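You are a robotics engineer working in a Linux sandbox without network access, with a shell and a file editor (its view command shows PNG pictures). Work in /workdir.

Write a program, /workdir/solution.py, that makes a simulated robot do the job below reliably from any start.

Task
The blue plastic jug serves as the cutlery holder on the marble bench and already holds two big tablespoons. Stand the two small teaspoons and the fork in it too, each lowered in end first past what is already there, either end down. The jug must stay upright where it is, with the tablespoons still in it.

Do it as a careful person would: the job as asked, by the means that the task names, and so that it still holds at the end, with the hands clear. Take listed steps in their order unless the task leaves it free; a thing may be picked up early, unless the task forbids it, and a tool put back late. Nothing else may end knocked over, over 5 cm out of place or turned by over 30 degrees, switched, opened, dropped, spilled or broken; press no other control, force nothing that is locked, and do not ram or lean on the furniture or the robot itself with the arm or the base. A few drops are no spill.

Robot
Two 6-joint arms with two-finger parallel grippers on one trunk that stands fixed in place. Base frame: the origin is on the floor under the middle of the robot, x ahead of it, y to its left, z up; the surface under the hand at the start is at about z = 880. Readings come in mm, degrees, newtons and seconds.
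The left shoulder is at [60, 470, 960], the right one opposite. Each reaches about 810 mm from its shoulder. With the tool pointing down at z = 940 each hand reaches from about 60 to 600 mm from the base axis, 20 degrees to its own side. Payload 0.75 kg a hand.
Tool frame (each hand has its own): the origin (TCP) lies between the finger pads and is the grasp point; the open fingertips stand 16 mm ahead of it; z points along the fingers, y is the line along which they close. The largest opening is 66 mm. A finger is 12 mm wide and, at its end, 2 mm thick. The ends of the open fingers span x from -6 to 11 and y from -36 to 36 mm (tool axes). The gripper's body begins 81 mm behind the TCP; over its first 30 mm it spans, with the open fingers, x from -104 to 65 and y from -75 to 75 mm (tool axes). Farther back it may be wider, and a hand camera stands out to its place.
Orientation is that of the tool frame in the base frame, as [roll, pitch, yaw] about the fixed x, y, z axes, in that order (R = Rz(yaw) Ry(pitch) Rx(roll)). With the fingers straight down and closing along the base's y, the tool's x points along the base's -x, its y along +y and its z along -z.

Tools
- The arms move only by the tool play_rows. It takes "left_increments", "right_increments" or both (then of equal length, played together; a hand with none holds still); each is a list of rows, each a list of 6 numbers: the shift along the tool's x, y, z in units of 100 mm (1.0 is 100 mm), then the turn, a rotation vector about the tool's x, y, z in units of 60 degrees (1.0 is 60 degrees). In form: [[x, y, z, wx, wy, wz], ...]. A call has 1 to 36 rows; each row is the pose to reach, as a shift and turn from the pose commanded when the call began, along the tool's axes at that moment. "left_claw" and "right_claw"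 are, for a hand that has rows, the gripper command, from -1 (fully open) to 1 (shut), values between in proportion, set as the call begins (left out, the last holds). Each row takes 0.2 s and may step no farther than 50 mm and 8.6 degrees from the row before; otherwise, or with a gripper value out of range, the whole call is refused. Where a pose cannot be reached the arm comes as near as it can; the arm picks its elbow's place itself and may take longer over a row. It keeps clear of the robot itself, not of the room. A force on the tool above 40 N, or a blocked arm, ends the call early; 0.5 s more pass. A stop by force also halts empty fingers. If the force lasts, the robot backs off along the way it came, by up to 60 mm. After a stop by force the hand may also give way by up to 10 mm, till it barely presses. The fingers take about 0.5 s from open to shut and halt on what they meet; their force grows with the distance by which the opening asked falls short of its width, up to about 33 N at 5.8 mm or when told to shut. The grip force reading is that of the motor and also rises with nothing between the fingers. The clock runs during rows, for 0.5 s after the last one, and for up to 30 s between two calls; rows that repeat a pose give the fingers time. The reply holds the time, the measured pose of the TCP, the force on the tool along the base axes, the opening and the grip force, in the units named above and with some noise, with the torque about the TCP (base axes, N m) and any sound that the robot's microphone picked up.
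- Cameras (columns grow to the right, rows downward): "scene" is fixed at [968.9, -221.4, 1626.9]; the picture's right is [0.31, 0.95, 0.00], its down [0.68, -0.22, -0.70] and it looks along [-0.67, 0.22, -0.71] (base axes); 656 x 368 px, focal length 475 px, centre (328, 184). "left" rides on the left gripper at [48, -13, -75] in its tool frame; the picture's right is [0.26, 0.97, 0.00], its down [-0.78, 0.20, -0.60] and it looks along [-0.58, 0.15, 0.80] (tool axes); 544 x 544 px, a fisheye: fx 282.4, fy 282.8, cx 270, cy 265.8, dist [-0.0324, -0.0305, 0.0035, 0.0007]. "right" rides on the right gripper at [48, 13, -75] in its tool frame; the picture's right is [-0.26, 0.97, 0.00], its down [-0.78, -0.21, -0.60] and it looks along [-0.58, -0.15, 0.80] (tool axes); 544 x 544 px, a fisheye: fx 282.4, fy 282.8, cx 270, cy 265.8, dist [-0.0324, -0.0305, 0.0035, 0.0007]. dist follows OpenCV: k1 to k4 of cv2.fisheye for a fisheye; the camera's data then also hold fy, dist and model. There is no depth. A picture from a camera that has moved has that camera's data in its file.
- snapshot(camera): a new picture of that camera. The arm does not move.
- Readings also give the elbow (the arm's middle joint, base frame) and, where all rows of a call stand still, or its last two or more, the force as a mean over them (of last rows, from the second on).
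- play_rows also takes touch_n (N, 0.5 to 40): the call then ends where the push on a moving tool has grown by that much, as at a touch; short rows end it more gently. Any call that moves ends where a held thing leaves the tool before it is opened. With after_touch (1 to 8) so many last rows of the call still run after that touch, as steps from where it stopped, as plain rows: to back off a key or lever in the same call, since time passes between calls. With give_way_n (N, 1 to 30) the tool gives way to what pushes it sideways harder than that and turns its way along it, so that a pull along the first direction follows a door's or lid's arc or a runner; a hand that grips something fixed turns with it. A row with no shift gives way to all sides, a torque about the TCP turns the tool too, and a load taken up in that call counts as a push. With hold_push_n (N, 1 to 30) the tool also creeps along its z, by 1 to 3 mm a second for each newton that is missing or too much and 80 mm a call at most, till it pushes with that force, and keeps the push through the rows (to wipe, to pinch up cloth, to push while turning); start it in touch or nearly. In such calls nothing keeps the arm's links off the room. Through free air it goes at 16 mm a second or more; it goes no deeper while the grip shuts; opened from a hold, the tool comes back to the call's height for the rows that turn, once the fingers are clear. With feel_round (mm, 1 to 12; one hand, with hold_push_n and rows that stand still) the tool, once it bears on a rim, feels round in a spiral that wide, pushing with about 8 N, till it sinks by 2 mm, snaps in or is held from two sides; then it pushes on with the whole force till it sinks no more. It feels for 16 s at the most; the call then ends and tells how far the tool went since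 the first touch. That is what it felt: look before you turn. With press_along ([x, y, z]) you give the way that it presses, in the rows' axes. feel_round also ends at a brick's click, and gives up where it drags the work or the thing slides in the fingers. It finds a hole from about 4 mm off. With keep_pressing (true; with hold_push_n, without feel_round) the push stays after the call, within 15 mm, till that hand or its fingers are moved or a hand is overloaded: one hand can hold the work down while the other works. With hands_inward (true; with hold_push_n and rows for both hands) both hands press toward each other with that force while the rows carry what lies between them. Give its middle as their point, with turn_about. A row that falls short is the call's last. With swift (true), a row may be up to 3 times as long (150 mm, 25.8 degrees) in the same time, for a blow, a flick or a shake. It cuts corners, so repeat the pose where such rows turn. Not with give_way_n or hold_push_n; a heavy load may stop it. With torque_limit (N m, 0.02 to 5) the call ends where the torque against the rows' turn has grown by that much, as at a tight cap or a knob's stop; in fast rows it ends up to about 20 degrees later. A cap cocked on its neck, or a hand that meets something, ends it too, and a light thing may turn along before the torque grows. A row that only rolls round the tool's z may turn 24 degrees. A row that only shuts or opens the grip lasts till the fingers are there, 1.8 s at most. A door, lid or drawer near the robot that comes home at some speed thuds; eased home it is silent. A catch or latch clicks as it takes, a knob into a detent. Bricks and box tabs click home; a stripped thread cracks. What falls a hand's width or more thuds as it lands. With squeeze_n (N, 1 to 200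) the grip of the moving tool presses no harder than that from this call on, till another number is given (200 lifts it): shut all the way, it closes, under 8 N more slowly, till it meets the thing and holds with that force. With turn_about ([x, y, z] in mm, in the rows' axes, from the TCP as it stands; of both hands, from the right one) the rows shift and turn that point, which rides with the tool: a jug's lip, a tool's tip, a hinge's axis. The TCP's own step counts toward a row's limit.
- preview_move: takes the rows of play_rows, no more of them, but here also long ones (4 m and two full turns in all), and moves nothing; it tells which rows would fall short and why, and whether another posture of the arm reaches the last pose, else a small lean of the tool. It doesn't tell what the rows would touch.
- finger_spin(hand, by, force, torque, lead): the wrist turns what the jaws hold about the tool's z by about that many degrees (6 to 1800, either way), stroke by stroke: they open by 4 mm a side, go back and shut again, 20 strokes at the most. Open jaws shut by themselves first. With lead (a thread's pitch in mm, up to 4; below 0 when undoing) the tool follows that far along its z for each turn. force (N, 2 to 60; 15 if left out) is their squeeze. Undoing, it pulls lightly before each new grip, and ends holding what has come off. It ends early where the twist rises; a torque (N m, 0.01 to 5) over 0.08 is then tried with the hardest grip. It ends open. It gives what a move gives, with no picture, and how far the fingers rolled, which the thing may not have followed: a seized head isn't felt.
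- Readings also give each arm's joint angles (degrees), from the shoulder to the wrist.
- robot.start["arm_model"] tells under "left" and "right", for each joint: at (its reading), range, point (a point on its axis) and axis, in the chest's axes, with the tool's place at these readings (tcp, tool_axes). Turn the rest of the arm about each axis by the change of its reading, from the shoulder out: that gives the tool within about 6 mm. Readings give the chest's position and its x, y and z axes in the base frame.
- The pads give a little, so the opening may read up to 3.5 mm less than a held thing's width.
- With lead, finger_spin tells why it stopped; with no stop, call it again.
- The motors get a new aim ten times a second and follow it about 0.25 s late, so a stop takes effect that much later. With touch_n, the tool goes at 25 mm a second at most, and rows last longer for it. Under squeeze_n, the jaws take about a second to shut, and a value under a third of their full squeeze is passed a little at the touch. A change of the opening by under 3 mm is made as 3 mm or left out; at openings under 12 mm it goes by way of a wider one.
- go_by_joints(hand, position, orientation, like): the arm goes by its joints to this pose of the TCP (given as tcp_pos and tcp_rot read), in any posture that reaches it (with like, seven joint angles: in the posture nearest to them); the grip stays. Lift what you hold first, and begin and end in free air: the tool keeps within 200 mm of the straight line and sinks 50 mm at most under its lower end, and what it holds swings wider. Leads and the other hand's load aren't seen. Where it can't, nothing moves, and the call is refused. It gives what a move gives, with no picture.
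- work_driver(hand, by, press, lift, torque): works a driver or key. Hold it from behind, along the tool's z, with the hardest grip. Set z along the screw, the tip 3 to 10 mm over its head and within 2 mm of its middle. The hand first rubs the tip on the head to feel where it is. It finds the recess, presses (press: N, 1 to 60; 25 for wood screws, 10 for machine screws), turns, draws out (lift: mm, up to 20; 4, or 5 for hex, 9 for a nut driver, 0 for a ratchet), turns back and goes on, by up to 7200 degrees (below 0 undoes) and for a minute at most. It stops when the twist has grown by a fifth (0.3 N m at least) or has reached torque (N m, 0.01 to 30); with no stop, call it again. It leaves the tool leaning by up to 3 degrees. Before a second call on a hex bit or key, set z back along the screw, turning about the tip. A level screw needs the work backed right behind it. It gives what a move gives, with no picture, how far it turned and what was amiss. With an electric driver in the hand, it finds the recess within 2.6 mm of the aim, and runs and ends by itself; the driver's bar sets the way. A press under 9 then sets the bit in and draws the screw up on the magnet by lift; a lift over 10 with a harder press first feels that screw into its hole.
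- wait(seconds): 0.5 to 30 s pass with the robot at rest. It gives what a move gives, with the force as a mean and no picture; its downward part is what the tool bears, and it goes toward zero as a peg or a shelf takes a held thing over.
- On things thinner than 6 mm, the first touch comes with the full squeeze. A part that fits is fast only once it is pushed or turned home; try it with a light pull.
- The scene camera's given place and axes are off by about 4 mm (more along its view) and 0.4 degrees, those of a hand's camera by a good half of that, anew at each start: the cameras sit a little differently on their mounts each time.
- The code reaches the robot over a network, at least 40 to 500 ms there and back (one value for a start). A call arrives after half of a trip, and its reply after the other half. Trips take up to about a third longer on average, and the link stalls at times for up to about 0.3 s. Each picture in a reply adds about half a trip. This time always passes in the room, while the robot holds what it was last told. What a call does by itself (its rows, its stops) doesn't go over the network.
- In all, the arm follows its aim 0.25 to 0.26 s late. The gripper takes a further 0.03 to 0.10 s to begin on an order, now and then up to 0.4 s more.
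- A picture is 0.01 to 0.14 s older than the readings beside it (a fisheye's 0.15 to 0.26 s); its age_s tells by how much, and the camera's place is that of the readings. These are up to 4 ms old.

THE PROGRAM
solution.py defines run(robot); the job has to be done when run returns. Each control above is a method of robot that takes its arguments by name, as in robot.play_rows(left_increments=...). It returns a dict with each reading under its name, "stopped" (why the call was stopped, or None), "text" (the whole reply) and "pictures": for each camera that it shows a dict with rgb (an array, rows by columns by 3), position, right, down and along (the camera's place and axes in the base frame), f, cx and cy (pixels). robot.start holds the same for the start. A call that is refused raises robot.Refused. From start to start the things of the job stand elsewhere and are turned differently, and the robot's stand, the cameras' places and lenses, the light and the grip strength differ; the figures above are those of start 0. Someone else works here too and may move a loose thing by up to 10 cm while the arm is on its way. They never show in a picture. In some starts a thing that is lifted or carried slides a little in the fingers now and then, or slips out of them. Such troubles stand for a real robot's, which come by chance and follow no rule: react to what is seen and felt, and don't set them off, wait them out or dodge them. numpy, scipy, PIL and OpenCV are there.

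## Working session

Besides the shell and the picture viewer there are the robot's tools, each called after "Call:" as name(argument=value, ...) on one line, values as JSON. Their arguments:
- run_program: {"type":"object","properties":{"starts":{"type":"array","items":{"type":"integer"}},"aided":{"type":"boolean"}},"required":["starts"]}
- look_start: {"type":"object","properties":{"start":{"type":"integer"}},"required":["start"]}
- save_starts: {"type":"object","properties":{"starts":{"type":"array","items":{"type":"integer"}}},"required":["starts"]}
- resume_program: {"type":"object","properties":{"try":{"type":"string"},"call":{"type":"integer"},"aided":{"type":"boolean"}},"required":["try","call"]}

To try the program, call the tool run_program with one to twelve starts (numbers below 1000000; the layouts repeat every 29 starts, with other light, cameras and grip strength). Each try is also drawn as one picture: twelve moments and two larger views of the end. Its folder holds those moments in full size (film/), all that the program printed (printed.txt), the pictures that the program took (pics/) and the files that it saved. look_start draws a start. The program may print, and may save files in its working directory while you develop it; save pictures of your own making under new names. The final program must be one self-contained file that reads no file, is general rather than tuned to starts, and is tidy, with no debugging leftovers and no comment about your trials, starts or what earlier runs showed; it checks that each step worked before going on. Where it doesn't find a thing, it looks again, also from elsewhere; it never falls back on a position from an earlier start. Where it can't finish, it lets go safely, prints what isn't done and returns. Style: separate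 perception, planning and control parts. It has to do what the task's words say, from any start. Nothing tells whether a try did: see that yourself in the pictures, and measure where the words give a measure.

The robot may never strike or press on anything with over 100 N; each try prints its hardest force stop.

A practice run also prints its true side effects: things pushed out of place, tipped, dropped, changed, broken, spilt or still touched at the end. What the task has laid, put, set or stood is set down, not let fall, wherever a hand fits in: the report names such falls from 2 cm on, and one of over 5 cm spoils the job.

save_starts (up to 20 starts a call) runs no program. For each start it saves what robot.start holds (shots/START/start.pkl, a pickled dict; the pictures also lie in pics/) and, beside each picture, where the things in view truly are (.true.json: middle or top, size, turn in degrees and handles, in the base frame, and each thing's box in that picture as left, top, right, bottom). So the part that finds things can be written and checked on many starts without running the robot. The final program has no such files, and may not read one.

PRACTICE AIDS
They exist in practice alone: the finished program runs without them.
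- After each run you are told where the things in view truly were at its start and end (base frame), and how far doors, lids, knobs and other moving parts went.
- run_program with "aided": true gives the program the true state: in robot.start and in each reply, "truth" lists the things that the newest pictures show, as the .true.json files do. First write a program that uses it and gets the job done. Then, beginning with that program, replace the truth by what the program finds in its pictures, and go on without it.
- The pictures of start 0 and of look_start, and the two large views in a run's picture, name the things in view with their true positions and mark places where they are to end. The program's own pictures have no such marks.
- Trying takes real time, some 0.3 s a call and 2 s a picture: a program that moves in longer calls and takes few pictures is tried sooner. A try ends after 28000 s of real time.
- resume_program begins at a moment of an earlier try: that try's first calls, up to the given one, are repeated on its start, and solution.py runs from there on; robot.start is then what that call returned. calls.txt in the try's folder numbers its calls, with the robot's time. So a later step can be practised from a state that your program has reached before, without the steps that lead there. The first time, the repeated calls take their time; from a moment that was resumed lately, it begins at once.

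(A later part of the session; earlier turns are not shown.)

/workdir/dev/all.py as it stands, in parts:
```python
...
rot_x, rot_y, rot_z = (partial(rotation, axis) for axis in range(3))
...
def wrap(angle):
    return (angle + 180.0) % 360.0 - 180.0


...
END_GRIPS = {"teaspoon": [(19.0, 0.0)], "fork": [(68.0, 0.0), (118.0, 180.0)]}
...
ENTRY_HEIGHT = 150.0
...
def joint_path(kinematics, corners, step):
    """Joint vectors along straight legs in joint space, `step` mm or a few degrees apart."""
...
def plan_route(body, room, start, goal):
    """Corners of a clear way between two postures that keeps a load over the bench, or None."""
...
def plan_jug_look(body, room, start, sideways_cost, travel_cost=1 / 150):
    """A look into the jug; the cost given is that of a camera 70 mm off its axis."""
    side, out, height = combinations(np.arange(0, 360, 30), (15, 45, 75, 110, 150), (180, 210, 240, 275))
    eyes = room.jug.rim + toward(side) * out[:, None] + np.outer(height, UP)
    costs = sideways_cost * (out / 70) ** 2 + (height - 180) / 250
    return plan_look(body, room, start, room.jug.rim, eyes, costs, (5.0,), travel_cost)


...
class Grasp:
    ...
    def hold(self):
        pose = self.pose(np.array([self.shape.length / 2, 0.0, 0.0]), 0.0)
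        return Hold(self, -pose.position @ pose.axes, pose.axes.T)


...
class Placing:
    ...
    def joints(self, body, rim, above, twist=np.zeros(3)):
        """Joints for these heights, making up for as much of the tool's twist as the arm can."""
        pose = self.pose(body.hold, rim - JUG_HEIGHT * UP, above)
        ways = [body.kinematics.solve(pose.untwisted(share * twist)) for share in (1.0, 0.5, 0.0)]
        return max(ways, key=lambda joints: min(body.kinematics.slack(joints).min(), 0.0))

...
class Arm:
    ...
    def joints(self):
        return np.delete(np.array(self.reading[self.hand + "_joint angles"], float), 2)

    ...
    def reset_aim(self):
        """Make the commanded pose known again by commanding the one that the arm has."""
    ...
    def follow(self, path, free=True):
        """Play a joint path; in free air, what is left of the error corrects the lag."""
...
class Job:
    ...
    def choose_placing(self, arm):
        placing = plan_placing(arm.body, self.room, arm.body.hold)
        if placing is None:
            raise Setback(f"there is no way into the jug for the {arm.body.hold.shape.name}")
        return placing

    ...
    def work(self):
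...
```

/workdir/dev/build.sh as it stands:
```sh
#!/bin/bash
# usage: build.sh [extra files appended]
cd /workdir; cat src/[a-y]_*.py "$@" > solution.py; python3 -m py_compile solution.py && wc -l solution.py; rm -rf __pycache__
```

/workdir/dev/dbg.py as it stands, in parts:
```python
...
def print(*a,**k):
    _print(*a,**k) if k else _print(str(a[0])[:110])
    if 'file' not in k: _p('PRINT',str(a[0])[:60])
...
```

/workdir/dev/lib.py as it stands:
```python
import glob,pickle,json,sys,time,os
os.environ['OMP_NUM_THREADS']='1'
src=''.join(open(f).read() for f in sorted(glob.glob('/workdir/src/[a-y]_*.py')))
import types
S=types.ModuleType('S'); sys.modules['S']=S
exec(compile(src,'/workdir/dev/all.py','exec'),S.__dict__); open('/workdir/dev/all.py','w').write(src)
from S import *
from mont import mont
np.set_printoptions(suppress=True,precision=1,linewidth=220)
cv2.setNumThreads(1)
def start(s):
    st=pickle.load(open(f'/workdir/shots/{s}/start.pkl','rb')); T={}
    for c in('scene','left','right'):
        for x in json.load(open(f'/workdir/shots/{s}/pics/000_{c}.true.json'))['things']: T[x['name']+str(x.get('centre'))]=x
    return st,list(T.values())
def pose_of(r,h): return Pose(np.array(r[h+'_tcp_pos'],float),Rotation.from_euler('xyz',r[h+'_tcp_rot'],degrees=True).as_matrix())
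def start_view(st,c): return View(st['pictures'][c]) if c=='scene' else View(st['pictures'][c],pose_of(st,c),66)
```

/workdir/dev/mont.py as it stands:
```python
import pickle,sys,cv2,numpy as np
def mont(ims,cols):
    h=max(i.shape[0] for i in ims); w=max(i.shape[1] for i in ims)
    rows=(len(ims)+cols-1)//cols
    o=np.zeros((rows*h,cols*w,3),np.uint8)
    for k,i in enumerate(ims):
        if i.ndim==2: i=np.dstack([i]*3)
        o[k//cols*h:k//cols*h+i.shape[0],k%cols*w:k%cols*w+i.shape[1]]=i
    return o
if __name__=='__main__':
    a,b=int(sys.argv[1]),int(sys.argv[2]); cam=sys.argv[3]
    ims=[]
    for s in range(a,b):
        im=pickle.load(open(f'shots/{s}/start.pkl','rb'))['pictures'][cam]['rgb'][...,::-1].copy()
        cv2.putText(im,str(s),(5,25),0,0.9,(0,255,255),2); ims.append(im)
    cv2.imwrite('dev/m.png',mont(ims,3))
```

```bash
cd /workdir/dev; cat > /tmp/ts.py <<'EOF'
from lib import *
for s in range(29):
    st,T=start(s); J=[x for x in T if x['name']=='jug']; M=[x for x in T if x['name']=='measuring jug']
    if not J or not M: continue
    y=M[0]['yaw']; o=[]
    for t in T:
        if t['name']=='tablespoon':
            d=(np.array(t['centre'])-J[0]['top'])@rot_z(y); o.append(f"({d[0]:.0f},{d[1]:.0f},{d[2]:.0f}) t{t['tilt']} y{wrap(t['yaw']-y):.0f} {t['foot_top_z']}")
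    print(s,' | '.join(sorted(o)))
print([t for t in T if t['name']=='tablespoon'][0])
EOF
cp /tmp/ts.py ts_tmp.py; python3 ts_tmp.py; rm ts_tmp.py; cat sub.py
```

```text
5 (27,12,80) t117 y-79 [884.0, 1045.0] | (41,3,87) t95 y-10 [880.0, 1061.0]
9 (28,12,80) t117 y-79 [884.0, 1045.0] | (41,3,87) t95 y-10 [880.0, 1061.0]
12 (28,12,80) t117 y-78 [884.0, 1045.0] | (41,3,87) t95 y-9 [880.0, 1061.0]
15 (28,12,80) t117 y-79 [884.0, 1045.0] | (41,4,87) t95 y-10 [880.0, 1061.0]
16 (28,13,80) t117 y-78 [884.0, 1045.0] | (41,4,87) t95 y-9 [880.0, 1061.0]
17 (25,12,79) t118 y-86 [883.0, 1044.0] | (37,2,85) t92 y-9 [879.0, 1059.0]
18 (28,12,80) t117 y-79 [884.0, 1045.0] | (41,3,87) t95 y-10 [880.0, 1061.0]
28 (27,12,80) t117 y-78 [884.0, 1045.0] | (41,3,87) t95 y-9 [880.0, 1061.0]
{'name': 'tablespoon', 'centre': [378.0, 29.0, 971.0], 'size': [39.0, 176.0, 7.0], 'yaw': -95.0, 'tilt': 95, 'foot_top_z': [880.0, 1061.0], 'box': [336, 254, 360, 364]}
def sub(path,old,new,count=1):
    path='/workdir/src/'+path
    s=open(path).read(); assert old in s,(path,old); open(path,'w').write(s.replace(old,new,count))
def between(path,a,b,new):
    path='/workdir/src/'+path
    s=open(path).read(); i=s.index(a); j=s.index(b,i) if b else len(s); open(path,'w').write(s[:i]+new+s[j:])
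```

```bash
cd /workdir; cat > /tmp/t3.py <<'EOF'

np.set_printoptions(suppress=True, precision=1, linewidth=220)
SHAPE,GRIP=@SHAPE@,@GRIP@
END_GRIPS[SHAPE.name]=[GRIP]
def run(robot):
    robot.start['pictures']={c:robot.snapshot(camera=c)['pictures'][c] for c in('left','right','scene')}
    if 'arm_model' not in robot.start:
        import pickle; robot.start['arm_model']=pickle.load(open('/workdir/shots/20/start.pkl','rb'))['arm_model']
    job=Job(robot); job.missing=Counter({SHAPE:1}); job.MAX_MOVES=3
    for a in job.arms.values(): a.reset_aim()
    def wave(arm):
        def show(tag):
            o=robot.snapshot(camera=arm.hand); P=arm.pose
            T=sorted([t for t in o.get('truth') or [] if t['name']==SHAPE.name],key=lambda t:np.linalg.norm(t['centre']-P.position))[:1]
            c=[((np.array(t['centre'])-P.position)@P.axes-arm.body.hold.end)@arm.body.hold.axes for t in T]
            print(tag,arm.reading['time_s'],arm.width,P.position[2].round(),c and c[0].round(1),[t['tilt'] for t in T])
        show('start'); q0=arm.joints
        placing=job.choose_placing(arm); entry=placing.joints(arm.body,job.room.jug.rim,ENTRY_HEIGHT)
        look=plan_jug_look(arm.body,job.room,entry,0.1,1/15)[1]
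        path=joint_path(arm.kinematics,plan_route(arm.body,job.room,q0,look),24.0)
        try:
            for k in range(7):
                arm.follow(path); show('up  '); arm.follow(path[::-1]); show('down')
        except Setback as s:
            print(str(s)[:80]); show('lost')
        raise SystemExit
    job.stand_in_jug=wave
    try: job.work()
    except SystemExit: pass
EOF
cat > dev/wave.sh <<'EOF'
sed "s/@SHAPE@/$1/; s/@GRIP@/$2/" /tmp/t3.py > /tmp/t3b.py; /workdir/dev/build.sh /tmp/t3b.py
EOF
chmod +x dev/wave.sh; dev/wave.sh FORK "(68.0,0.0)"
```

```text
1734 solution.py
```

Call:
run_program(starts=[107,101], aided=true)

```text
start 107: the program ran to its end; ended at 245 s after 113 calls; force stops 0; side effects: fork was dropped, not set down; picture: runs/029_start107/film.png
truly, at the start (base frame, mm): teaspoon middle [294.0, 424.0, 883.0], turned 153.0 degrees; jug top [391.0, 79.0, 884.0], turned 15.0 degrees; teaspoon middle [311.0, 231.0, 883.0], turned -118.0 degrees; fork middle [321.0, -65.0, 884.0], turned 77.0 degrees; pomegranate half middle [573.0, -465.0, 916.0], turned 90.0 degrees; lemon half middle [573.0, -370.0, 911.0], turned 90.0 degrees; fruit board middle [620.0, -370.0, 888.0], turned -90.0 degrees; orange half middle [573.0, -275.0, 915.0], turned 90.0 degrees; pomegranate half middle [667.0, -465.0, 916.0], turned 90.0 degrees; lemon half middle [667.0, -370.0, 911.0], turned 90.0 degrees; drinking glass middle [690.0, -584.0, 933.0], turned 90.0 degrees; orange half middle [667.0, -275.0, 915.0], turned 90.0 degrees; top table linen drawer middle [583.0, -586.0, 754.0], slid to 0.0 (shut 0.0, open 580.0); soup bowl middle [620.0, -720.0, 911.0], turned 90.0 degrees; dough ball middle [620.0, 450.0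, 909.0], turned 90.0 degrees; dough ball middle [620.0, 525.0, 909.0], turned 90.0 degrees
truly, at the end (base frame, mm): teaspoon middle [294.0, 424.0, 883.0], turned 153.0 degrees; jug top [391.0, 79.0, 884.0], turned 15.0 degrees; teaspoon middle [311.0, 231.0, 883.0], turned -118.0 degrees; fork middle [325.0, -34.0, 882.0], turned 65.0 degrees; measuring jug middle [415.0, 85.0, 945.0], turned 15.0 degrees; tablespoon middle [430.0, 92.0, 971.0], turned 5.0 degrees; tablespoon middle [414.0, 98.0, 964.0], turned -64.0 degrees; tea glass middle [564.0, 50.0, 924.0], turned 90.0 degrees; clay dish middle [584.0, -88.0, 899.0], turned 90.0 degrees; arak glass middle [564.0, 130.0, 921.0], turned 90.0 degrees; orange half middle [573.0, -275.0, 915.0], turned 90.0 degrees; coffee cup middle [564.0, 230.0, 906.0], turned 90.0 degrees; walnut middle [724.0, -18.0, 900.0], turned 90.0 degrees; walnut middle [724.0, -70.0, 900.0], turned 110.0 degrees; walnut tray middle [724.0, -70.0, 888.0], turned -90.0 degrees; walnut middle [724.0, -122.0, 900.0], turned 130.0 degrees
truly, parts that move: top table linen drawer slides from 0 (shut) to 580 (open) mm: 0 at the start, 0 to 0 on the way, 0 at the end
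start 126.2 7.4 924.0 [89.2  1.1  1.1] [2]
up   136.3 7.2 1102.0 [85.1  0.5 -2.2] [90]
down 146.3 6.6 941.0 [75.4  0.5 -1.6] [14]
up   156.3 6.6 1104.0 [74.7 -0.1 -2.3] [96]
down 166.3 6.6 935.0 [75.3  0.5 -1.7] [14]
up   176.3 6.5 1107.0 [71.7 -0.5 -3.3] [100]
down 186.3 6.4 936.0 [71.8 -0.1 -2.1] [18]
up   196.3 6.3 1105.0 [68.2 -0.9 -1.9] [103]
down 206.2 6.2 938.0 [67.9  0.3 -0.6] [21]
up   216.3 6.0 1106.0 [63.6 -0.7  0.5] [102]
down 226.3 6.0 935.0 [64.5  0.3 -0.4] [22]
up   236.3 6.0 1105.0 [63.5 -1.3 -0.5] [103]
the left arm stopped: stopped in row 34 (left hand): the held thing left the too
lost 244.8 0.0 1069.0 [  35.7   43.5 -182.6] [179]

start 101: the program ran to its end; ended at 213 s after 103 calls; force stops 0; side effects: fork is still touched; picture: runs/029_start101/film.png
truly, at the start (base frame, mm): teaspoon middle [417.0, 223.0, 883.0], turned -29.0 degrees; teaspoon middle [514.0, 193.0, 883.0], turned 161.0 degrees; fork middle [451.0, -264.0, 884.0], turned 162.0 degrees; tablespoon middle [408.0, -36.0, 971.0], turned 171.0 degrees; tablespoon middle [422.0, -44.0, 964.0], turned 102.0 degrees; measuring jug middle [424.0, -32.0, 945.0], turned -179.0 degrees; coffee cup middle [632.0, 130.0, 906.0], turned 90.0 degrees; dough ball middle [620.0, 275.0, 909.0], turned 90.0 degrees; tea glass middle [632.0, -50.0, 924.0], turned 90.0 degrees; arak glass middle [632.0, 30.0, 921.0], turned 90.0 degrees; dough ball middle [620.0, 350.0, 909.0], turned 90.0 degrees; dough board middle [620.0, 350.0, 886.0], turned -90.0 degrees; clay dish middle [652.0, -188.0, 899.0], turned 90.0 degrees; dough ball middle [620.0, 425.0, 909.0], turned 90.0 degrees; orange half middle [573.0, -375.0, 915.0], turned 90.0 degrees; coffee bean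 beaker middle [720.0, 149.0, 923.0], turned -90.0 degrees
truly, at the end (base frame, mm): teaspoon middle [417.0, 223.0, 883.0], turned -29.0 degrees; teaspoon middle [514.0, 193.0, 883.0], turned 161.0 degrees; fork middle [317.0, -362.0, 935.0], turned -177.0 degrees; orange half middle [573.0, -375.0, 915.0], turned 90.0 degrees; lemon half middle [573.0, -470.0, 911.0], turned 90.0 degrees; fruit board middle [620.0, -470.0, 888.0], turned -90.0 degrees; tablespoon middle [408.0, -29.0, 970.0], turned 173.0 degrees; pomegranate half middle [573.0, -565.0, 916.0], turned 90.0 degrees; measuring jug middle [424.0, -32.0, 945.0], turned -179.0 degrees; tablespoon middle [440.0, -36.0, 956.0], turned 92.0 degrees; orange half middle [667.0, -375.0, 915.0], turned 90.0 degrees; lemon half middle [667.0, -470.0, 911.0], turned 90.0 degrees; clay dish middle [652.0, -188.0, 899.0], turned 90.0 degrees; dough cloth middle [369.0, 742.0, 883.0], its own corners [[278.0, 821.0, 881.0], [278.0, 814.0, 883.0], [283.0, 814.0, 884.0], [289.0, 818.0, 886.0]], 27% lying open; pomegranate half middle [667.0, -565.0, 916.0], turned 90.0 degrees; dough ball middle [620.0, 425.0, 909.0], turned 90.0 degrees
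start 115.0 7.4 943.0 [83.3 -0.6 -2. ] [1]
up   122.0 7.2 1106.0 [83.  -3.  -4.5] [95]
down 129.0 7.0 961.0 [76.4 -0.8 -7.2] [16]
up   135.9 7.0 1103.0 [77.7 -2.5 -6.4] [105]
down 142.9 6.9 964.0 [73.8 -1.7 -8.9] [27]
up   149.8 6.9 1105.0 [75.4 -2.5 -7.2] [112]
down 156.8 0.0 960.0 [ 72.6  -1.3 -11. ] [31]
up   163.8 0.0 1110.0 [74.  -3.  -9.5] [117]
down 170.8 0.0 963.0 [ 72.4  -0.5 -11.4] [31]
up   177.8 0.0 1108.0 [74.4 -2.  -9.9] [117]
down 184.7 0.0 960.0 [ 71.7  -0.8 -11.6] [32]
up   191.7 0.0 1103.0 [ 73.5  -3.3 -10.7] [118]
down 198.6 0.0 964.0 [ 71.3  -2.  -11.6] [32]
up   205.6 0.0 1104.0 [ 73.7  -4.1 -11. ] [118]
down 212.5 0.0 962.0 [ 71.   -1.5 -11.7] [33]
```

```bash
cd /workdir; cat src/c_see2.py
```

```text
def disc(radius):
    return cv2.getStructuringElement(cv2.MORPH_ELLIPSE, (2 * int(round(radius)) + 1,) * 2)


def blueness(view):
    """0 on grey things, about 1 on the jug, whether lit or shaded."""
    red, green, blue = cv2.GaussianBlur(view.rgb, (0, 0), 0.6).transpose(2, 0, 1)
    return np.clip(2.0 * (blue - np.maximum(red, 0.9 * green)) / (blue + 12.0), 0.0, 1.0)


def find_jug(view):
    """Foot of the jug's axis, where both its base and its mouth would lie on blue; None if unseen."""
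    blue = cv2.morphologyEx(((blueness(view) > 0.6) * view.usable).astype(np.float32), cv2.MORPH_CLOSE, disc(3))
    cover = 0.0
    for height, radius in ((0.0, JUG_BASE_RADIUS), (JUG_HEIGHT, JUG_RIM_RADIUS)):
        grid = Grid(*WORK_AREA, 2.0, BENCH_Z + height)
        kernel = disc(radius / grid.cell).astype(np.float32)
        cover = cover + cv2.filter2D(view.sample(blue, view.project(grid.points)), -1, kernel / kernel.sum()) / 2
    if cover.max() < 0.6:
        return None
    return np.r_[grid.points[cover > cover.max() - 0.01][:, :2].mean(axis=0), BENCH_Z]


def blue_excess(view):
    return 0.3 * (view.rgb[..., 2] - view.rgb[..., 0])


def fit_rim(view, near, reach):
    """Fit of the jug's rim within reach of a place, or None if it does not show there."""
    blue = blue_excess(view)
    span = reach + JUG_RIM_RADIUS + 10
    grid = Grid(near - span, near + span, 3.0, near[2])
    fits = []
    for guess in outline_guesses(edge_field(view, blue, grid), grid, JUG_RIM, [0.0], 3):
        fit = OutlineFit(guess, RIM_SPREAD)
        support = fit.add(view, blue, (10.0, 6.0, 3.0, 2.0))
        borne_out = np.nansum(support) > max(10, 0.4 * np.isfinite(support).sum())
        if borne_out and np.linalg.norm(fit.centre - near) < reach:
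            fits.append((np.nansum(support), fit))
    return max(fits, key=lambda scored: scored[0])[1] if fits else None


def sector_points(radii, heights):
    """Points at the given radii and heights over the jug's foot, in a row for each sector."""
    return toward(SECTORS)[:, None] * np.reshape(radii, (-1, 1)) + np.multiply.outer(heights, UP)


def sample_sectors(view, rim, image, radii, heights):
    pixels = view.project(rim.centre - JUG_HEIGHT * UP + sector_points(radii, heights), rim.twist)
    return np.where(view.shows(pixels), view.sample(image, pixels), np.nan)


def paleness(view):
    red, _, blue = cv2.GaussianBlur(view.rgb, (0, 0), 0.6).transpose(2, 0, 1)
    return red / (blue + 30)


def stem_sectors(view, rim):
    """Sectors where something pale, and narrower than a sheen, runs from inside the jug across its rim."""
    pale = sample_sectors(view, rim, paleness(view), np.arange(44.0, 57.0, 2.0), JUG_HEIGHT)
    pale = white_tophat(np.nan_to_num(pale), (15, 1), mode="wrap")
    return (maximum_filter1d(pale, 3, axis=0, mode="wrap") > 0.12).all(axis=1)


def occupied_sectors(view, rim):
    """Sectors where a pale handle leans toward the jug's wall, whether or not it reaches the rim."""
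    pale = np.nan_to_num(sample_sectors(view, rim, paleness(view), np.linspace(38, 49, 7), np.linspace(88, 118, 7)))
    ridge = pale - (np.roll(pale, 5, axis=0) + np.roll(pale, -5, axis=0)) / 2
    return np.median(maximum_filter1d(ridge, 3, axis=0, mode="wrap"), axis=1) > 0.13


def new_side(before, after, expected):
    """The side nearest to the expected one that has become occupied, or None."""
    fresh = SECTORS[after & ~maximum_filter1d(before, 7, mode="wrap")]
    if len(fresh) < 2:
        return None
    nearest = fresh[np.abs(wrap(fresh - expected)).argmin()]
    offsets = wrap(fresh - nearest)
    return nearest + offsets[np.abs(offsets) < 25].mean()


def handle_sectors(view, rim):
    """Sectors where the blue of a handle shows beside the jug."""
    blue = (blueness(view) > 0.7).astype(np.float32)
    body = sector_points([JUG_RIM_RADIUS + 5, JUG_BASE_RADIUS + 10], [0.0, -JUG_HEIGHT]).reshape(-1, 3)
    cv2.fillConvexPoly(blue, cv2.convexHull(view.project(rim.centre + body, rim.twist).astype(np.int32)), 0.0)
    shown = np.nansum(sample_sectors(view, rim, blue, *JUG_HANDLE.T), axis=1)
    return shown > max(3.0, 0.8 * shown.max())


def pale_contrast(view, points):
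    """How much paler the outline round some points is than the blue about it."""
    outline = cv2.convexHull(np.round(8 * view.project(points)).astype(np.int32))
    zones = np.zeros_like(view.usable)
    cv2.polylines(zones, [outline], True, 1, 6, shift=3)
    cv2.fillConvexPoly(zones, outline, 2, shift=3)
    around, inside = (view.rgb[..., 0][zones * view.usable == zone] for zone in (1, 2))
    if min(len(around), len(inside)) < 25:
        return 0.0
    return (inside.mean() - around.mean()) * min(1.0, np.sqrt(len(inside) / 90))


def find_pivot(view, pose, hold):
    """By how much a teaspoon held over the jug has turned about the pinch; 0 if its bowl does not show."""
    contrast, pitch = max((pale_contrast(view, hold.pivoted(pitch, yaw).place(pose, TEASPOON_BOWL)), pitch)
                          for pitch, yaw in product(range(-10, 21), range(-5, 6)))
    return pitch if contrast > 15 else 0.0


def bare_bench(view, grid):
    """Cells where the view shows plain marble; veins and cutlery, thin and bright, count as such."""
    pixels = view.project(grid.points)
    seen = view.shows(pixels)
    rgb = view.sample(cv2.GaussianBlur(view.rgb, (0, 0), 1.0), pixels) + 8.0
    light = rgb.mean(axis=2)
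    tint = cv2.GaussianBlur(np.dstack([rgb[..., 0] - rgb[..., 2], 2 * rgb[..., 1] - rgb[..., 0] - rgb[..., 2]])
                            / light[..., None], (0, 0), 1.0)
    likely = seen & (light > 0.75 * np.percentile(light[seen], 75)) & (np.abs(tint).max(axis=2) < 0.3)
    if likely.sum() < 500:
        return np.zeros_like(seen)
    off_tint = np.abs(tint - np.median(tint[likely], axis=0)) / [0.13, 0.055]
    level = np.log(cv2.morphologyEx(light, cv2.MORPH_OPEN, disc(16 / grid.cell)))
    step = np.hypot(*np.gradient(cv2.GaussianBlur(level, (0, 0), 0.8))) / grid.cell
    bare = seen & (off_tint.max(axis=2) < 1) & (light > 0.5 * np.median(light[likely])) & (step < 0.022)
    bare = cv2.morphologyEx(bare.astype(np.uint8), cv2.MORPH_OPEN, disc(14 / grid.cell))
    count, label, stats, _ = cv2.connectedComponentsWithStats(bare)
    return (bare > 0) & (stats[:, cv2.CC_STAT_AREA] * grid.cell ** 2 > 9000)[label]
```

```bash
cd /workdir; cat src/b_see.py
```

```text
# ----------------------------------------------------------------------------------------------
# Perception
# ----------------------------------------------------------------------------------------------

EDGE_CONTRAST = 4.0
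HAND_SPREAD = (40, 40, 7, 20, 3, 3, 3)
SCENE_SPREAD = (40, 40, 4, 20, 0.01, 0.01, 0.01)
DESCENT_SPREAD = (8, 8, 7, 0.01, 2.5, 2.5, 0.7)
RIM_SPREAD = (40, 40, 6, 0.01, 0.7, 0.7, 0.7)
SURE_SCORE = 0.5
SECTORS = np.arange(0.0, 360.0, 3.0)


class Camera:
    """Where a camera is and how it maps points to pixels.

    A hand's camera is truly turned by some degrees about the TCP (the pivot) from where it is
    read; that unknown turn is called the twist.
    """

    def __init__(self, data, pivot=None):
        self.position = np.array(data["position"], float)
        self.axes = np.array([data["right"], data["down"], data["along"]], float)
        self.focal = np.array([data["f"], data.get("fy", data["f"])])
        self.centre = np.array([data["cx"], data["cy"]])
        self.distortion = data.get("dist")
        self.pivot = self.position if pivot is None else pivot

    def project(self, points, twist=None):
        points = np.asarray(points, float)
        if twist is not None:
            points = self.pivot + (points - self.pivot) @ turn(twist)
        local = (points - self.position) @ self.axes.T
        if self.distortion is None:
            scale = 1.0 / np.maximum(local[..., 2], 1e-6)
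        else:
            radius = np.hypot(local[..., 0], local[..., 1]) + 1e-9
            angle = np.minimum(np.arctan2(radius, local[..., 2]), 1.4)
            scale = angle * np.polyval([*self.distortion[::-1], 1.0], angle ** 2) / radius
        return self.centre + self.focal * local[..., :2] * scale[..., None]


class View(Camera):
    """A picture with its camera; `usable` leaves out the lens's dark border and the fingers."""

    def __init__(self, picture, hand_pose=None, opening=None):
        super().__init__(picture, None if hand_pose is None else hand_pose.position)
        self.rgb = np.ascontiguousarray(picture["rgb"][..., :3], np.float32)
        self.grey = self.rgb.mean(axis=2)
        self.white = np.percentile(self.grey, 99.8)
        self.on_hand = hand_pose is not None
        self.spread = HAND_SPREAD if self.on_hand else SCENE_SPREAD
        usable = np.zeros(self.grey.shape, np.uint8)
        usable[2:-2, 2:-2] = 1
        if self.on_hand:
            rows, columns = np.indices(usable.shape)
            usable[np.hypot(columns - self.centre[0], rows - self.centre[1]) > 272] = 0
            z = np.array([20.0, 8, -5, -18, -28, -38, -45, -50, -55, -62, -70, -81])
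            palm = np.stack([np.c_[np.full(11, -30.0), np.linspace(-75, 75, 11), np.full(11, height)]
                             for height in (-71.0, -90.0)], 1)
            for sections in (palm, *(finger_corners(z, opening, side, 1.2) for side in (-1, 1))):
                pixels = self.project(hand_pose.place(sections)).astype(np.int32)
                for pair in zip(pixels, pixels[1:]):
                    cv2.fillConvexPoly(usable, cv2.convexHull(np.concatenate(pair)), 0)
        self.usable = usable

    @staticmethod
    def sample(image, pixels):
        flat = pixels.reshape(len(pixels), -1, 2).astype(np.float32)
        values = cv2.remap(image, flat[..., 0], flat[..., 1], cv2.INTER_LINEAR)
        return values.reshape(pixels.shape[:-1] + image.shape[2:])

    def shows(self, pixels):
        return self.sample(self.usable, pixels) > 0


class Grid:
    """Square cells over a level rectangle; rows run along x and columns along y."""

    def __init__(self, low, high, cell, z):
        self.low, self.cell = np.array(low[:2], float), cell
        x, y = np.meshgrid(np.arange(low[0], high[0], cell), np.arange(low[1], high[1], cell),
                           indexing="ij")
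        self.points = np.stack([x, y, np.full_like(x, z)], -1)

    def read(self, values, points):
        index = (np.asarray(points)[..., :2] - self.low) / self.cell
        return map_coordinates(values, np.moveaxis(index, -1, 0), order=1, mode="nearest")


@dataclass
class Piece:
    """A piece of cutlery lying level; its heading runs from the handle to the head."""
    shape: Shape
    centre: np.ndarray
    heading: float
    score: float = 0.0

    def at(self, from_handle_end):
        offset = np.asarray(from_handle_end, float)[..., None] - self.shape.length / 2
        return self.centre + offset * toward(self.heading)

    def spine(self):
        return self.at(np.linspace(0, self.shape.length, 13))

    def distance(self, points):
        along = (np.asarray(points) - self.centre) @ toward(self.heading)
        return level_distance(points, self.at(np.clip(along + self.shape.length / 2, 0, self.shape.length)))


class OutlineFit:
    """Place of a level outline and the camera's twist, from the edges in one or more views.

    The views of one fit are taken with the hand in much the same posture, so they share the twist.
    The state is position (3), heading and twist (3).
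    """

    def __init__(self, guess, spread, twist=(0.0, 0.0, 0.0)):
        self.shape = guess.shape
        self.state = np.r_[guess.centre, guess.heading, twist]
        self.prior, self.spread = np.r_[self.state[:4], 0.0, 0.0, 0.0], np.array(spread, float)
        self.matches = []

    centre = property(lambda self: self.state[:3].copy())
    heading = property(lambda self: self.state[3])
    twist = property(lambda self: self.state[4:].copy())
    piece = property(lambda self: Piece(self.shape, self.centre, self.heading))

    @staticmethod
    def pixels(view, state, points):
        return view.project(state[:3] + points @ rot_z(state[3]).T, state[4:])

    def add(self, view, image, reaches=(6.0, 4.0, 2.5, 2.0)):
        """Take in one more view; returns for each outline point how well an edge bears it out."""
        image = cv2.GaussianBlur(image, (0, 0), 0.7)
        self.matches.append(None)
        for reach in reaches:
            self.matches[-1] = self._match(view, image, reach)[0]
            self.state = least_squares(self._misfit, self.state, x_scale=self.spread, max_nfev=12).x
        return self._match(view, image, 2.0)[1]

    def _match(self, view, image, reach):
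        points, normals = self.shape.points, self.shape.normals
        at = self.pixels(view, self.state, points)
        tangent = self.pixels(view, self.state, points + 0.1 * np.cross(UP, normals)) - at
        tangent /= np.linalg.norm(tangent, axis=1, keepdims=True)
        across = tangent[:, ::-1] * [-1, 1]
        steps = np.arange(-reach - 0.5, reach + 0.75, 0.25)
        probe = at[:, None] + steps[:, None] * across[:, None]
        profile, shown = view.sample(image, probe), view.shows(probe)
        slope = np.maximum(profile[:, :-4] - profile[:, 4:], 0) * (shown[:, :-4] & shown[:, 4:])
        steps = steps[2:-2]
        best = np.argmax(slope * np.exp(-0.5 * (steps / reach) ** 2), axis=1)
        contrast = slope[np.arange(len(best)), best]
        edge = at + steps[best, None] * across
        askew = np.diff(view.sample(image, edge[:, None] + [[-0.5], [0.5]] * tangent[:, None]))[:, 0]
        strength = contrast ** 2 / (contrast ** 2 + 4 * askew ** 2 + EDGE_CONTRAST ** 2)
        seen = shown.mean(axis=1) > 0.4
        support = np.where(shown.all(axis=1), strength * np.exp(-0.5 * (steps[best] / 1.0) ** 2), np.nan)
        return (view, points[seen], edge[seen], across[seen], strength[seen]), support

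    def _misfit(self, state):
        misfit = [(state - self.prior) / self.spread]
        for view, points, edge, across, strength in self.matches:
            gap = np.sum((self.pixels(view, state, points) - edge) * across, axis=1)
            misfit.append(0.7 * np.sqrt(strength) * gap / (1 + gap ** 2) ** 0.25)
        return np.concatenate(misfit)


def edge_field(view, image, grid, twist=None):
    """Edges of an image laid on the grid, as the two parts of a gradient that is cut to unit length."""
    pixels = view.project(grid.points, twist)
    top = cv2.GaussianBlur(view.sample(image, pixels), (0, 0), 0.6)
    valid = cv2.erode(view.shows(pixels).astype(np.uint8), np.ones((3, 3), np.uint8))
    dx, dy = np.gradient(top)
    weight = valid / np.sqrt(dx ** 2 + dy ** 2 + (1.5 * EDGE_CONTRAST) ** 2)
    return [cv2.GaussianBlur(part * weight, (0, 0), 0.5) for part in (dx, dy)]


def outline_kernels(shape, heading, cell):
    points = shape.points @ rot_z(heading).T / cell
    inward = -shape.normals @ rot_z(heading).T
    half = np.ceil(np.abs(points[:, :2]).max(axis=0)).astype(int) + 1
    corner = np.floor(points[:, :2]).astype(int)
    kernels = np.zeros((2, *(2 * half + 1)), np.float32)
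    for step in product((0, 1), repeat=2):
        share = np.prod(1 - np.abs(points[:, :2] - corner - step), axis=1) / len(points)
        for kernel, value in zip(kernels, inward.T):
            np.add.at(kernel, tuple((corner + half + step).T), share * value)
    return kernels


def outline_guesses(edges, grid, shape, headings, count):
    """The places on the grid where the shape's outline best matches the edges."""
    best = np.full(grid.points.shape[:2], -1.0, np.float32)
    best_heading = np.zeros_like(best)
    for heading in headings:
        score = sum(cv2.filter2D(channel, -1, kernel, borderType=cv2.BORDER_CONSTANT)
                    for channel, kernel in zip(edges, outline_kernels(shape, heading, grid.cell)))
        best_heading[score > best] = heading
        best = np.maximum(best, score)
    peaks = np.argwhere((best == cv2.dilate(best, np.ones((13, 13), np.uint8))) & (best > 0.1))
    peaks = sorted(map(tuple, peaks), key=lambda peak: -best[peak])[:count]
    return [Piece(shape, grid.points[p].copy(), float(best_heading[p]), float(best[p])) for p in peaks]


def fit_piece(fit, view, *reaches):
    """Take a view into a piece's fit and tell how well it is borne out.

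    The piece must be bright and on marble, and all of its parts must show.  Points that are hidden,
    or lost in a glare that is wider than a handle, count for a little.
    """
    shape, support = fit.shape, fit.add(view, view.grey, *reaches)
    shown = np.isfinite(support)
    if shown.sum() < 10:
        return 0.0
    points = shape.points + np.multiply.outer([-1.5, 2.5, 2.5], shape.normals)
    points[2, :, 1] += 6.0 * np.sign(shape.points[:, 1])
    inside, outside, beside = view.sample(view.grey, fit.pixels(view, fit.state, points)) / view.white
    support = np.where(shown, np.maximum(support, 0.4 * (np.minimum(outside, beside) > 0.93)), 0.3)
    by_part = [support[shape.parts == part].mean() for part in np.unique(shape.parts)]
    brightness = np.percentile(inside[shown], 30) / 0.8, np.percentile(outside[shown], 30) / 0.42
    return (0.6 * support.mean() + 0.4 * min(by_part)) * np.prod(np.minimum(brightness, 1.0))


def find_pieces(view, low, high):
    """What may be cutlery lying on the bench within a rectangle, the surest first."""
    grid = Grid(low, high, 1.6, BENCH_Z + PIECE_Z)
    edges = edge_field(view, view.grey, grid)
    found = []
    for shape in (TEASPOON, FORK):
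        for guess in outline_guesses(edges, grid, shape, np.arange(0, 360, 3.0), 16):
            found.append(replace(guess, score=fit_piece(OutlineFit(guess, view.spread), view)))
    kept = []
    for piece in sorted(found, key=lambda p: -p.score):
        if all(np.median(other.distance(piece.spine())) > 8 for other in kept):
            kept.append(piece)
    return kept


def track_piece(view, piece, pitch_axis, earlier=None):
    """Score and fit of a piece near its expected place in a slanting view, where the twist tells most.

    An earlier fit of the same piece, from much the same posture, is carried on.
    """
    reach = np.abs(piece.spine() - piece.centre).max(axis=0) + 70
    grid = Grid(piece.centre - reach, piece.centre + reach, 1.6, BENCH_Z + PIECE_Z)
    fits = [(0.0, None)]
    for twist in np.outer([0.0, -3.0, 3.0, -6.0, 6.0], pitch_axis):
        edges = edge_field(view, view.grey, grid, twist)
        for guess in outline_guesses(edges, grid, piece.shape, piece.heading + np.arange(-18, 19, 2.0), 2):
            fit = OutlineFit(guess, HAND_SPREAD, twist)
            if earlier is not None:
                fit.matches = list(earlier.matches)
            fits.append((fit_piece(fit, view, (8.0, 5.0, 2.5, 2.0)), fit))
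    if earlier is not None:
        fits.append((fit_piece(earlier, view, (14.0, 8.0, 4.0, 2.5, 2.0)), earlier))
    return max(fits, key=lambda scored: scored[0])
```

```bash
cd /workdir; cat dev/show.py dev/mont.py; grep -h "held #" runs/021_start2[12]/trace.txt runs/021_start4[34]/trace.txt runs/021_start31/trace.txt | cut -c1-140 | tail -42 | awk 'NR%1==0' | grep -v "w 9\.\|w 10\."
```

```text
import pickle,sys,cv2,numpy as np,glob
sys.path.insert(0,'/workdir/dev')
from mont import mont
ims=[]; crop=False
for a in sys.argv[1:]:
    if a=='crop': crop=True; continue
    if '_' in a: name=a; log=pickle.load(open(f'/workdir/runs/{a}/log.pkl','rb')); continue
    l=log[int(a)]; im=l['pic']['rgb'][...,::-1].copy()
    if im.shape[1]>544: im=cv2.resize(im,None,fx=400/656,fy=400/656,interpolation=cv2.INTER_AREA)
    elif crop: im=cv2.resize(im[0:300,122:422],(400,400),interpolation=cv2.INTER_CUBIC)
    else: im=cv2.resize(im,(400,400),interpolation=cv2.INTER_AREA)
    cv2.putText(im,f"{name[4:]} #{a} {l.get('tag','')}",(5,18),0,.5,(0,255,255),1); ims.append(im)
cv2.imwrite('/workdir/dev/m.png',mont(ims,min(4,len(ims))))
import pickle,sys,cv2,numpy as np
def mont(ims,cols):
    h=max(i.shape[0] for i in ims); w=max(i.shape[1] for i in ims)
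    rows=(len(ims)+cols-1)//cols
    o=np.zeros((rows*h,cols*w,3),np.uint8)
    for k,i in enumerate(ims):
        if i.ndim==2: i=np.dstack([i]*3)
        o[k//cols*h:k//cols*h+i.shape[0],k%cols*w:k%cols*w+i.shape[1]]=i
    return o
if __name__=='__main__':
    a,b=int(sys.argv[1]),int(sys.argv[2]); cam=sys.argv[3]
    ims=[]
    for s in range(a,b):
        im=pickle.load(open(f'shots/{s}/start.pkl','rb'))['pictures'][cam]['rgb'][...,::-1].copy()
        cv2.putText(im,str(s),(5,25),0,0.9,(0,255,255),2); ims.append(im)
    cv2.imwrite('dev/m.png',mont(ims,3))
[  402]    held #42 w 6.6 model [ 399.2 -233.8  929.5] true-model [ 3.8  5.8 -0.5] dyaw-0 dtilt-3 [925.0, 933.0] jug [415.0, 70.0]
[  470]    held #46 w 8.1 model [ 390.  -230.   928.9] true-model [-2.   6.  -3.9] dyaw1 dtilt-1 [920.0, 930.0] jug [415.0, 70.0]
[  487]    held #48 w 8.1 model [ 382.2   77.6 1133.8] true-model [-1.2  4.4 -4.8] dyaw-1 dtilt1 [1034.0, 1224.0] jug [415.0, 70.0]
[  512]    held #53 w 8.1 model [402.6  98.3 990.3] true-model [-1.6  3.7 -5.3] dyaw-1 dtilt0 [889.0, 1081.0] jug [415.0, 70.0]
[   67]    held #5 w 6.8 model [416.8 226.9 925.2] true-model [ 1.2 -1.9 -1.2] dyaw-2 dtilt-2 [920.0, 928.0] jug [449.0, -32.0]
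[  301]    held #27 w 6.8 model [514.7 196.7 913.9] true-model [ 0.3 -5.7 -1.9] dyaw-1 dtilt-2 [908.0, 917.0] jug [449.0, -32.0]
[  485]    held #44 w 5.4 model [ 450.  -264.7  928.4] true-model [ 0.   0.7 -0.4] dyaw1 dtilt-4 [925.0, 932.0] jug [449.0, -31.0]
[  498]    held #46 w 5.4 model [ 464.8  -50.8 1119.2] true-model [-3.8  3.8  2.8] dyaw3 dtilt2 [1026.0, 1217.0] jug []
[  531]    held #51 w 5.4 model [484.6 -18.  978.2] true-model [-3.6  3.   0.8] dyaw3 dtilt-0 [884.0, 1075.0] jug []
[  149]    held #17 w 6.6 model [407.7 316.  931.6] true-model [ 0.3 -2.  -0.6] dyaw2 dtilt-3 [927.0, 935.0] jug [409.0, 17.0]
[  295]    held #34 w 6.3 model [ 394.8 -229.6  922. ] true-model [-2.8 -3.4  1. ] dyaw2 dtilt2 [918.0, 927.0] jug [409.0, 17.0]
[  364]    held #38 w 5.6 model [ 378.1 -283.2  923. ] true-model [1.9 0.2 4. ] dyaw2 dtilt-1 [923.0, 931.0] jug [409.0, 17.0]
[  381]    held #40 w 5.2 model [ 407.5   31.1 1116.5] true-model [ 1.5 -3.1  0.5] dyaw1 dtilt1 [1021.0, 1213.0] jug [409.0, 17.0]
[  390]    held #45 w 5.2 model [412.   57.  985.8] true-model [ 1.  -3.  -2.8] dyaw2 dtilt-0 [887.0, 1079.0] jug [409.0, 17.0]
[  398]    held #46 w 5.2 model [411.8  64.6 988.3] true-model [ 0.2 -3.6 -2.3] dyaw2 dtilt-2 [891.0, 1082.0] jug [409.0, 17.0]
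[   52]    held #5 w 6.8 model [522.1 313.8 924.9] true-model [ 0.9 -0.8 -0.9] dyaw-1 dtilt-2 [920.0, 928.0] jug []
[  210]    held #25 w 6.5 model [334.4 285.2 926.6] true-model [-1.4  3.8 -0.6] dyaw-2 dtilt0 [922.0, 931.0] jug []
[  387]    held #47 w 6.5 model [ 350.7 -282.9  922.1] true-model [-3.7  2.9 -0.1] dyaw-2 dtilt-3 [918.0, 927.0] jug []
[  454]    held #51 w 7.4 model [ 408.7 -109.6  913.9] true-model [ 1.3  3.6 -1.9] dyaw-2 dtilt-0 [906.0, 918.0] jug []
[  464]    held #53 w 7.4 model [ 473.9   96.9 1128.3] true-model [1.1 5.1 0.7] dyaw-0 dtilt-0 [1032.0, 1225.0] jug []
[  489]    held #58 w 7.4 model [500.8  81.5 978.4] true-model [1.2 4.5 1.6] dyaw-1 dtilt0 [884.0, 1076.0] jug []
```

```bash
cd /workdir; python3 dev/show.py crop 021_start22 48 021_start31 53 021_start43 46 021_start44 40 021_start22 46 53 021_start43 44 51
```

```text
(no output)
```

View /workdir/dev/m.png

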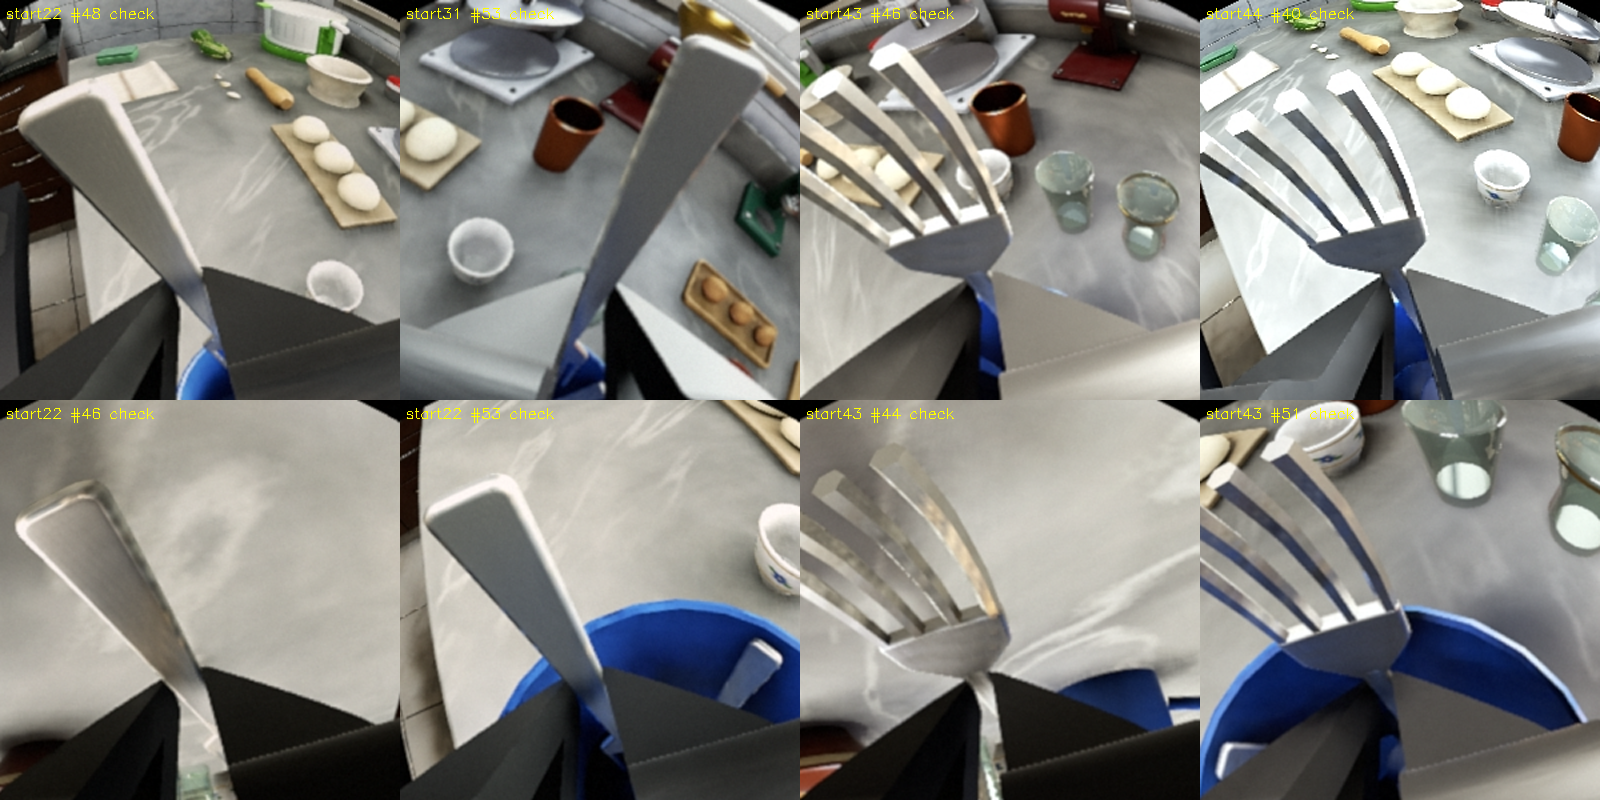

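```bash
cd /workdir; sed -i 's/for k in range(7)/for k in range(5)/' /tmp/t3.py; dev/wave.sh FORK "(106.0,180.0)"
```

```text
1734 solution.py
```

Call:
run_program(starts=[107,101], aided=true)

```text
start 107: the program ran to its end; ended at 94 s after 51 calls; force stops 0; side effects: fork was dropped, not set down; picture: runs/030_start107/film.png
truly, at the start (base frame, mm): teaspoon middle [294.0, 424.0, 883.0], turned 153.0 degrees; jug top [391.0, 79.0, 884.0], turned 15.0 degrees; teaspoon middle [311.0, 231.0, 883.0], turned -118.0 degrees; fork middle [321.0, -65.0, 884.0], turned 77.0 degrees; pomegranate half middle [573.0, -465.0, 916.0], turned 90.0 degrees; lemon half middle [573.0, -370.0, 911.0], turned 90.0 degrees; fruit board middle [620.0, -370.0, 888.0], turned -90.0 degrees; orange half middle [573.0, -275.0, 915.0], turned 90.0 degrees; pomegranate half middle [667.0, -465.0, 916.0], turned 90.0 degrees; lemon half middle [667.0, -370.0, 911.0], turned 90.0 degrees; drinking glass middle [690.0, -584.0, 933.0], turned 90.0 degrees; orange half middle [667.0, -275.0, 915.0], turned 90.0 degrees; top table linen drawer middle [583.0, -586.0, 754.0], slid to 0.0 (shut 0.0, open 580.0); soup bowl middle [620.0, -720.0, 911.0], turned 90.0 degrees; dough ball middle [620.0, 450.0, 909.0], turned 90.0 degrees; dough ball middle [620.0, 525.0, 909.0], turned 90.0 degrees
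truly, at the end (base frame, mm): teaspoon middle [294.0, 424.0, 883.0], turned 153.0 degrees; jug top [391.0, 79.0, 884.0], turned 15.0 degrees; teaspoon middle [311.0, 231.0, 883.0], turned -118.0 degrees; fork middle [387.0, -60.0, 884.0], turned 102.0 degrees; measuring jug middle [415.0, 85.0, 945.0], turned 15.0 degrees; tablespoon middle [414.0, 98.0, 964.0], turned -64.0 degrees; tablespoon middle [430.0, 92.0, 971.0], turned 5.0 degrees; tea glass middle [564.0, 50.0, 924.0], turned 90.0 degrees; clay dish middle [584.0, -88.0, 899.0], turned 90.0 degrees; arak glass middle [564.0, 130.0, 921.0], turned 90.0 degrees; pomegranate half middle [573.0, -465.0, 916.0], turned 90.0 degrees; lemon half middle [573.0, -370.0, 911.0], turned 90.0 degrees; coffee cup middle [564.0, 230.0, 906.0], turned 90.0 degrees; orange half middle [573.0, -275.0, 915.0], turned 90.0 degrees; fruit board middle [620.0, -370.0, 888.0], turned -90.0 degrees
truly, parts that move: top table linen drawer slides from 0 (shut) to 580 (open) mm: 0 at the start, 0 to 0 on the way, 0 at the end
start 49.0 6.0 940.0 [100.2  -1.1  -2.1] [1]
up   58.9 6.0 1105.0 [100.   -0.7  -0.7] [65]
down 69.0 6.0 960.0 [100.7  -0.7  -2.1] [4]
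up   78.8 6.0 1107.0 [100.4  -0.4   0.1] [64]
down 88.6 5.7 961.0 [94.5 -0.8 -2.1] [9]
the left arm stopped: stopped in row 15 (left hand): the held thing left the too
lost 93.5 0.0 1124.0 [  11.3  -31.  -213.7] [0]

start 101: the program ran to its end; ended at 160 s after 67 calls; force stops 0; side effects: none; picture: runs/030_start101/film.png
truly, at the start (base frame, mm): teaspoon middle [417.0, 223.0, 883.0], turned -29.0 degrees; teaspoon middle [514.0, 193.0, 883.0], turned 161.0 degrees; fork middle [451.0, -264.0, 884.0], turned 162.0 degrees; tablespoon middle [408.0, -36.0, 971.0], turned 171.0 degrees; tablespoon middle [422.0, -44.0, 964.0], turned 102.0 degrees; measuring jug middle [424.0, -32.0, 945.0], turned -179.0 degrees; coffee cup middle [632.0, 130.0, 906.0], turned 90.0 degrees; dough ball middle [620.0, 275.0, 909.0], turned 90.0 degrees; tea glass middle [632.0, -50.0, 924.0], turned 90.0 degrees; arak glass middle [632.0, 30.0, 921.0], turned 90.0 degrees; dough ball middle [620.0, 350.0, 909.0], turned 90.0 degrees; dough board middle [620.0, 350.0, 886.0], turned -90.0 degrees; clay dish middle [652.0, -188.0, 899.0], turned 90.0 degrees; dough ball middle [620.0, 425.0, 909.0], turned 90.0 degrees; orange half middle [573.0, -375.0, 915.0], turned 90.0 degrees; coffee bean beaker middle [720.0, 149.0, 923.0], turned -90.0 degrees
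truly, at the end (base frame, mm): teaspoon middle [417.0, 223.0, 883.0], turned -29.0 degrees; teaspoon middle [514.0, 193.0, 883.0], turned 161.0 degrees; fork middle [422.0, -124.0, 884.0], turned 117.0 degrees; tablespoon middle [422.0, -44.0, 964.0], turned 102.0 degrees; tablespoon middle [408.0, -36.0, 971.0], turned 171.0 degrees; measuring jug middle [424.0, -32.0, 945.0], turned -179.0 degrees; orange half middle [573.0, -375.0, 915.0], turned 90.0 degrees; clay dish middle [652.0, -188.0, 899.0], turned 90.0 degrees; tea glass middle [632.0, -50.0, 924.0], turned 90.0 degrees; orange half middle [667.0, -375.0, 915.0], turned 90.0 degrees; lemon half middle [573.0, -470.0, 911.0], turned 90.0 degrees; fruit board middle [620.0, -470.0, 888.0], turned -90.0 degrees; arak glass middle [632.0, 30.0, 921.0], turned 90.0 degrees; lemon half middle [667.0, -470.0, 911.0], turned 90.0 degrees; dough cloth middle [369.0, 742.0, 883.0], its own corners [[278.0, 821.0, 881.0], [278.0, 814.0, 883.0], [283.0, 814.0, 884.0], [289.0, 818.0, 886.0]], 27% lying open; pomegranate half middle [573.0, -565.0, 916.0], turned 90.0 degrees
start 58.2 6.6 938.0 [106.7   0.   -0.7] [1]
up   68.6 6.6 1129.0 [106.8   2.4  -1.5] [81]
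down 79.0 6.6 962.0 [105.9   0.4   0. ] [2]
up   89.3 6.6 1134.0 [106.1   2.5  -1.2] [81]
down 99.7 6.6 963.0 [103.2   0.3  -0.3] [2]
up   110.0 6.6 1130.0 [104.1   2.2  -2. ] [80]
down 120.4 6.1 962.0 [98.7 -0.7 -1. ] [2]
up   131.1 6.1 1133.0 [98.6  2.5 -1.8] [80]
down 141.4 6.1 964.0 [95.5  0.1 -1. ] [3]
up   151.8 5.8 1130.0 [90.   1.6 -2.8] [77]
the right arm stopped: stopped in row 5 (right hand): the held thing left the to
lost 160.3 0.0 1117.0 [ -13.9   40.5 -208.9] [0]
```

```bash
cd /workdir; dev/wave.sh TEASPOON "(19.0,0.0)"
```

```text
1734 solution.py
```

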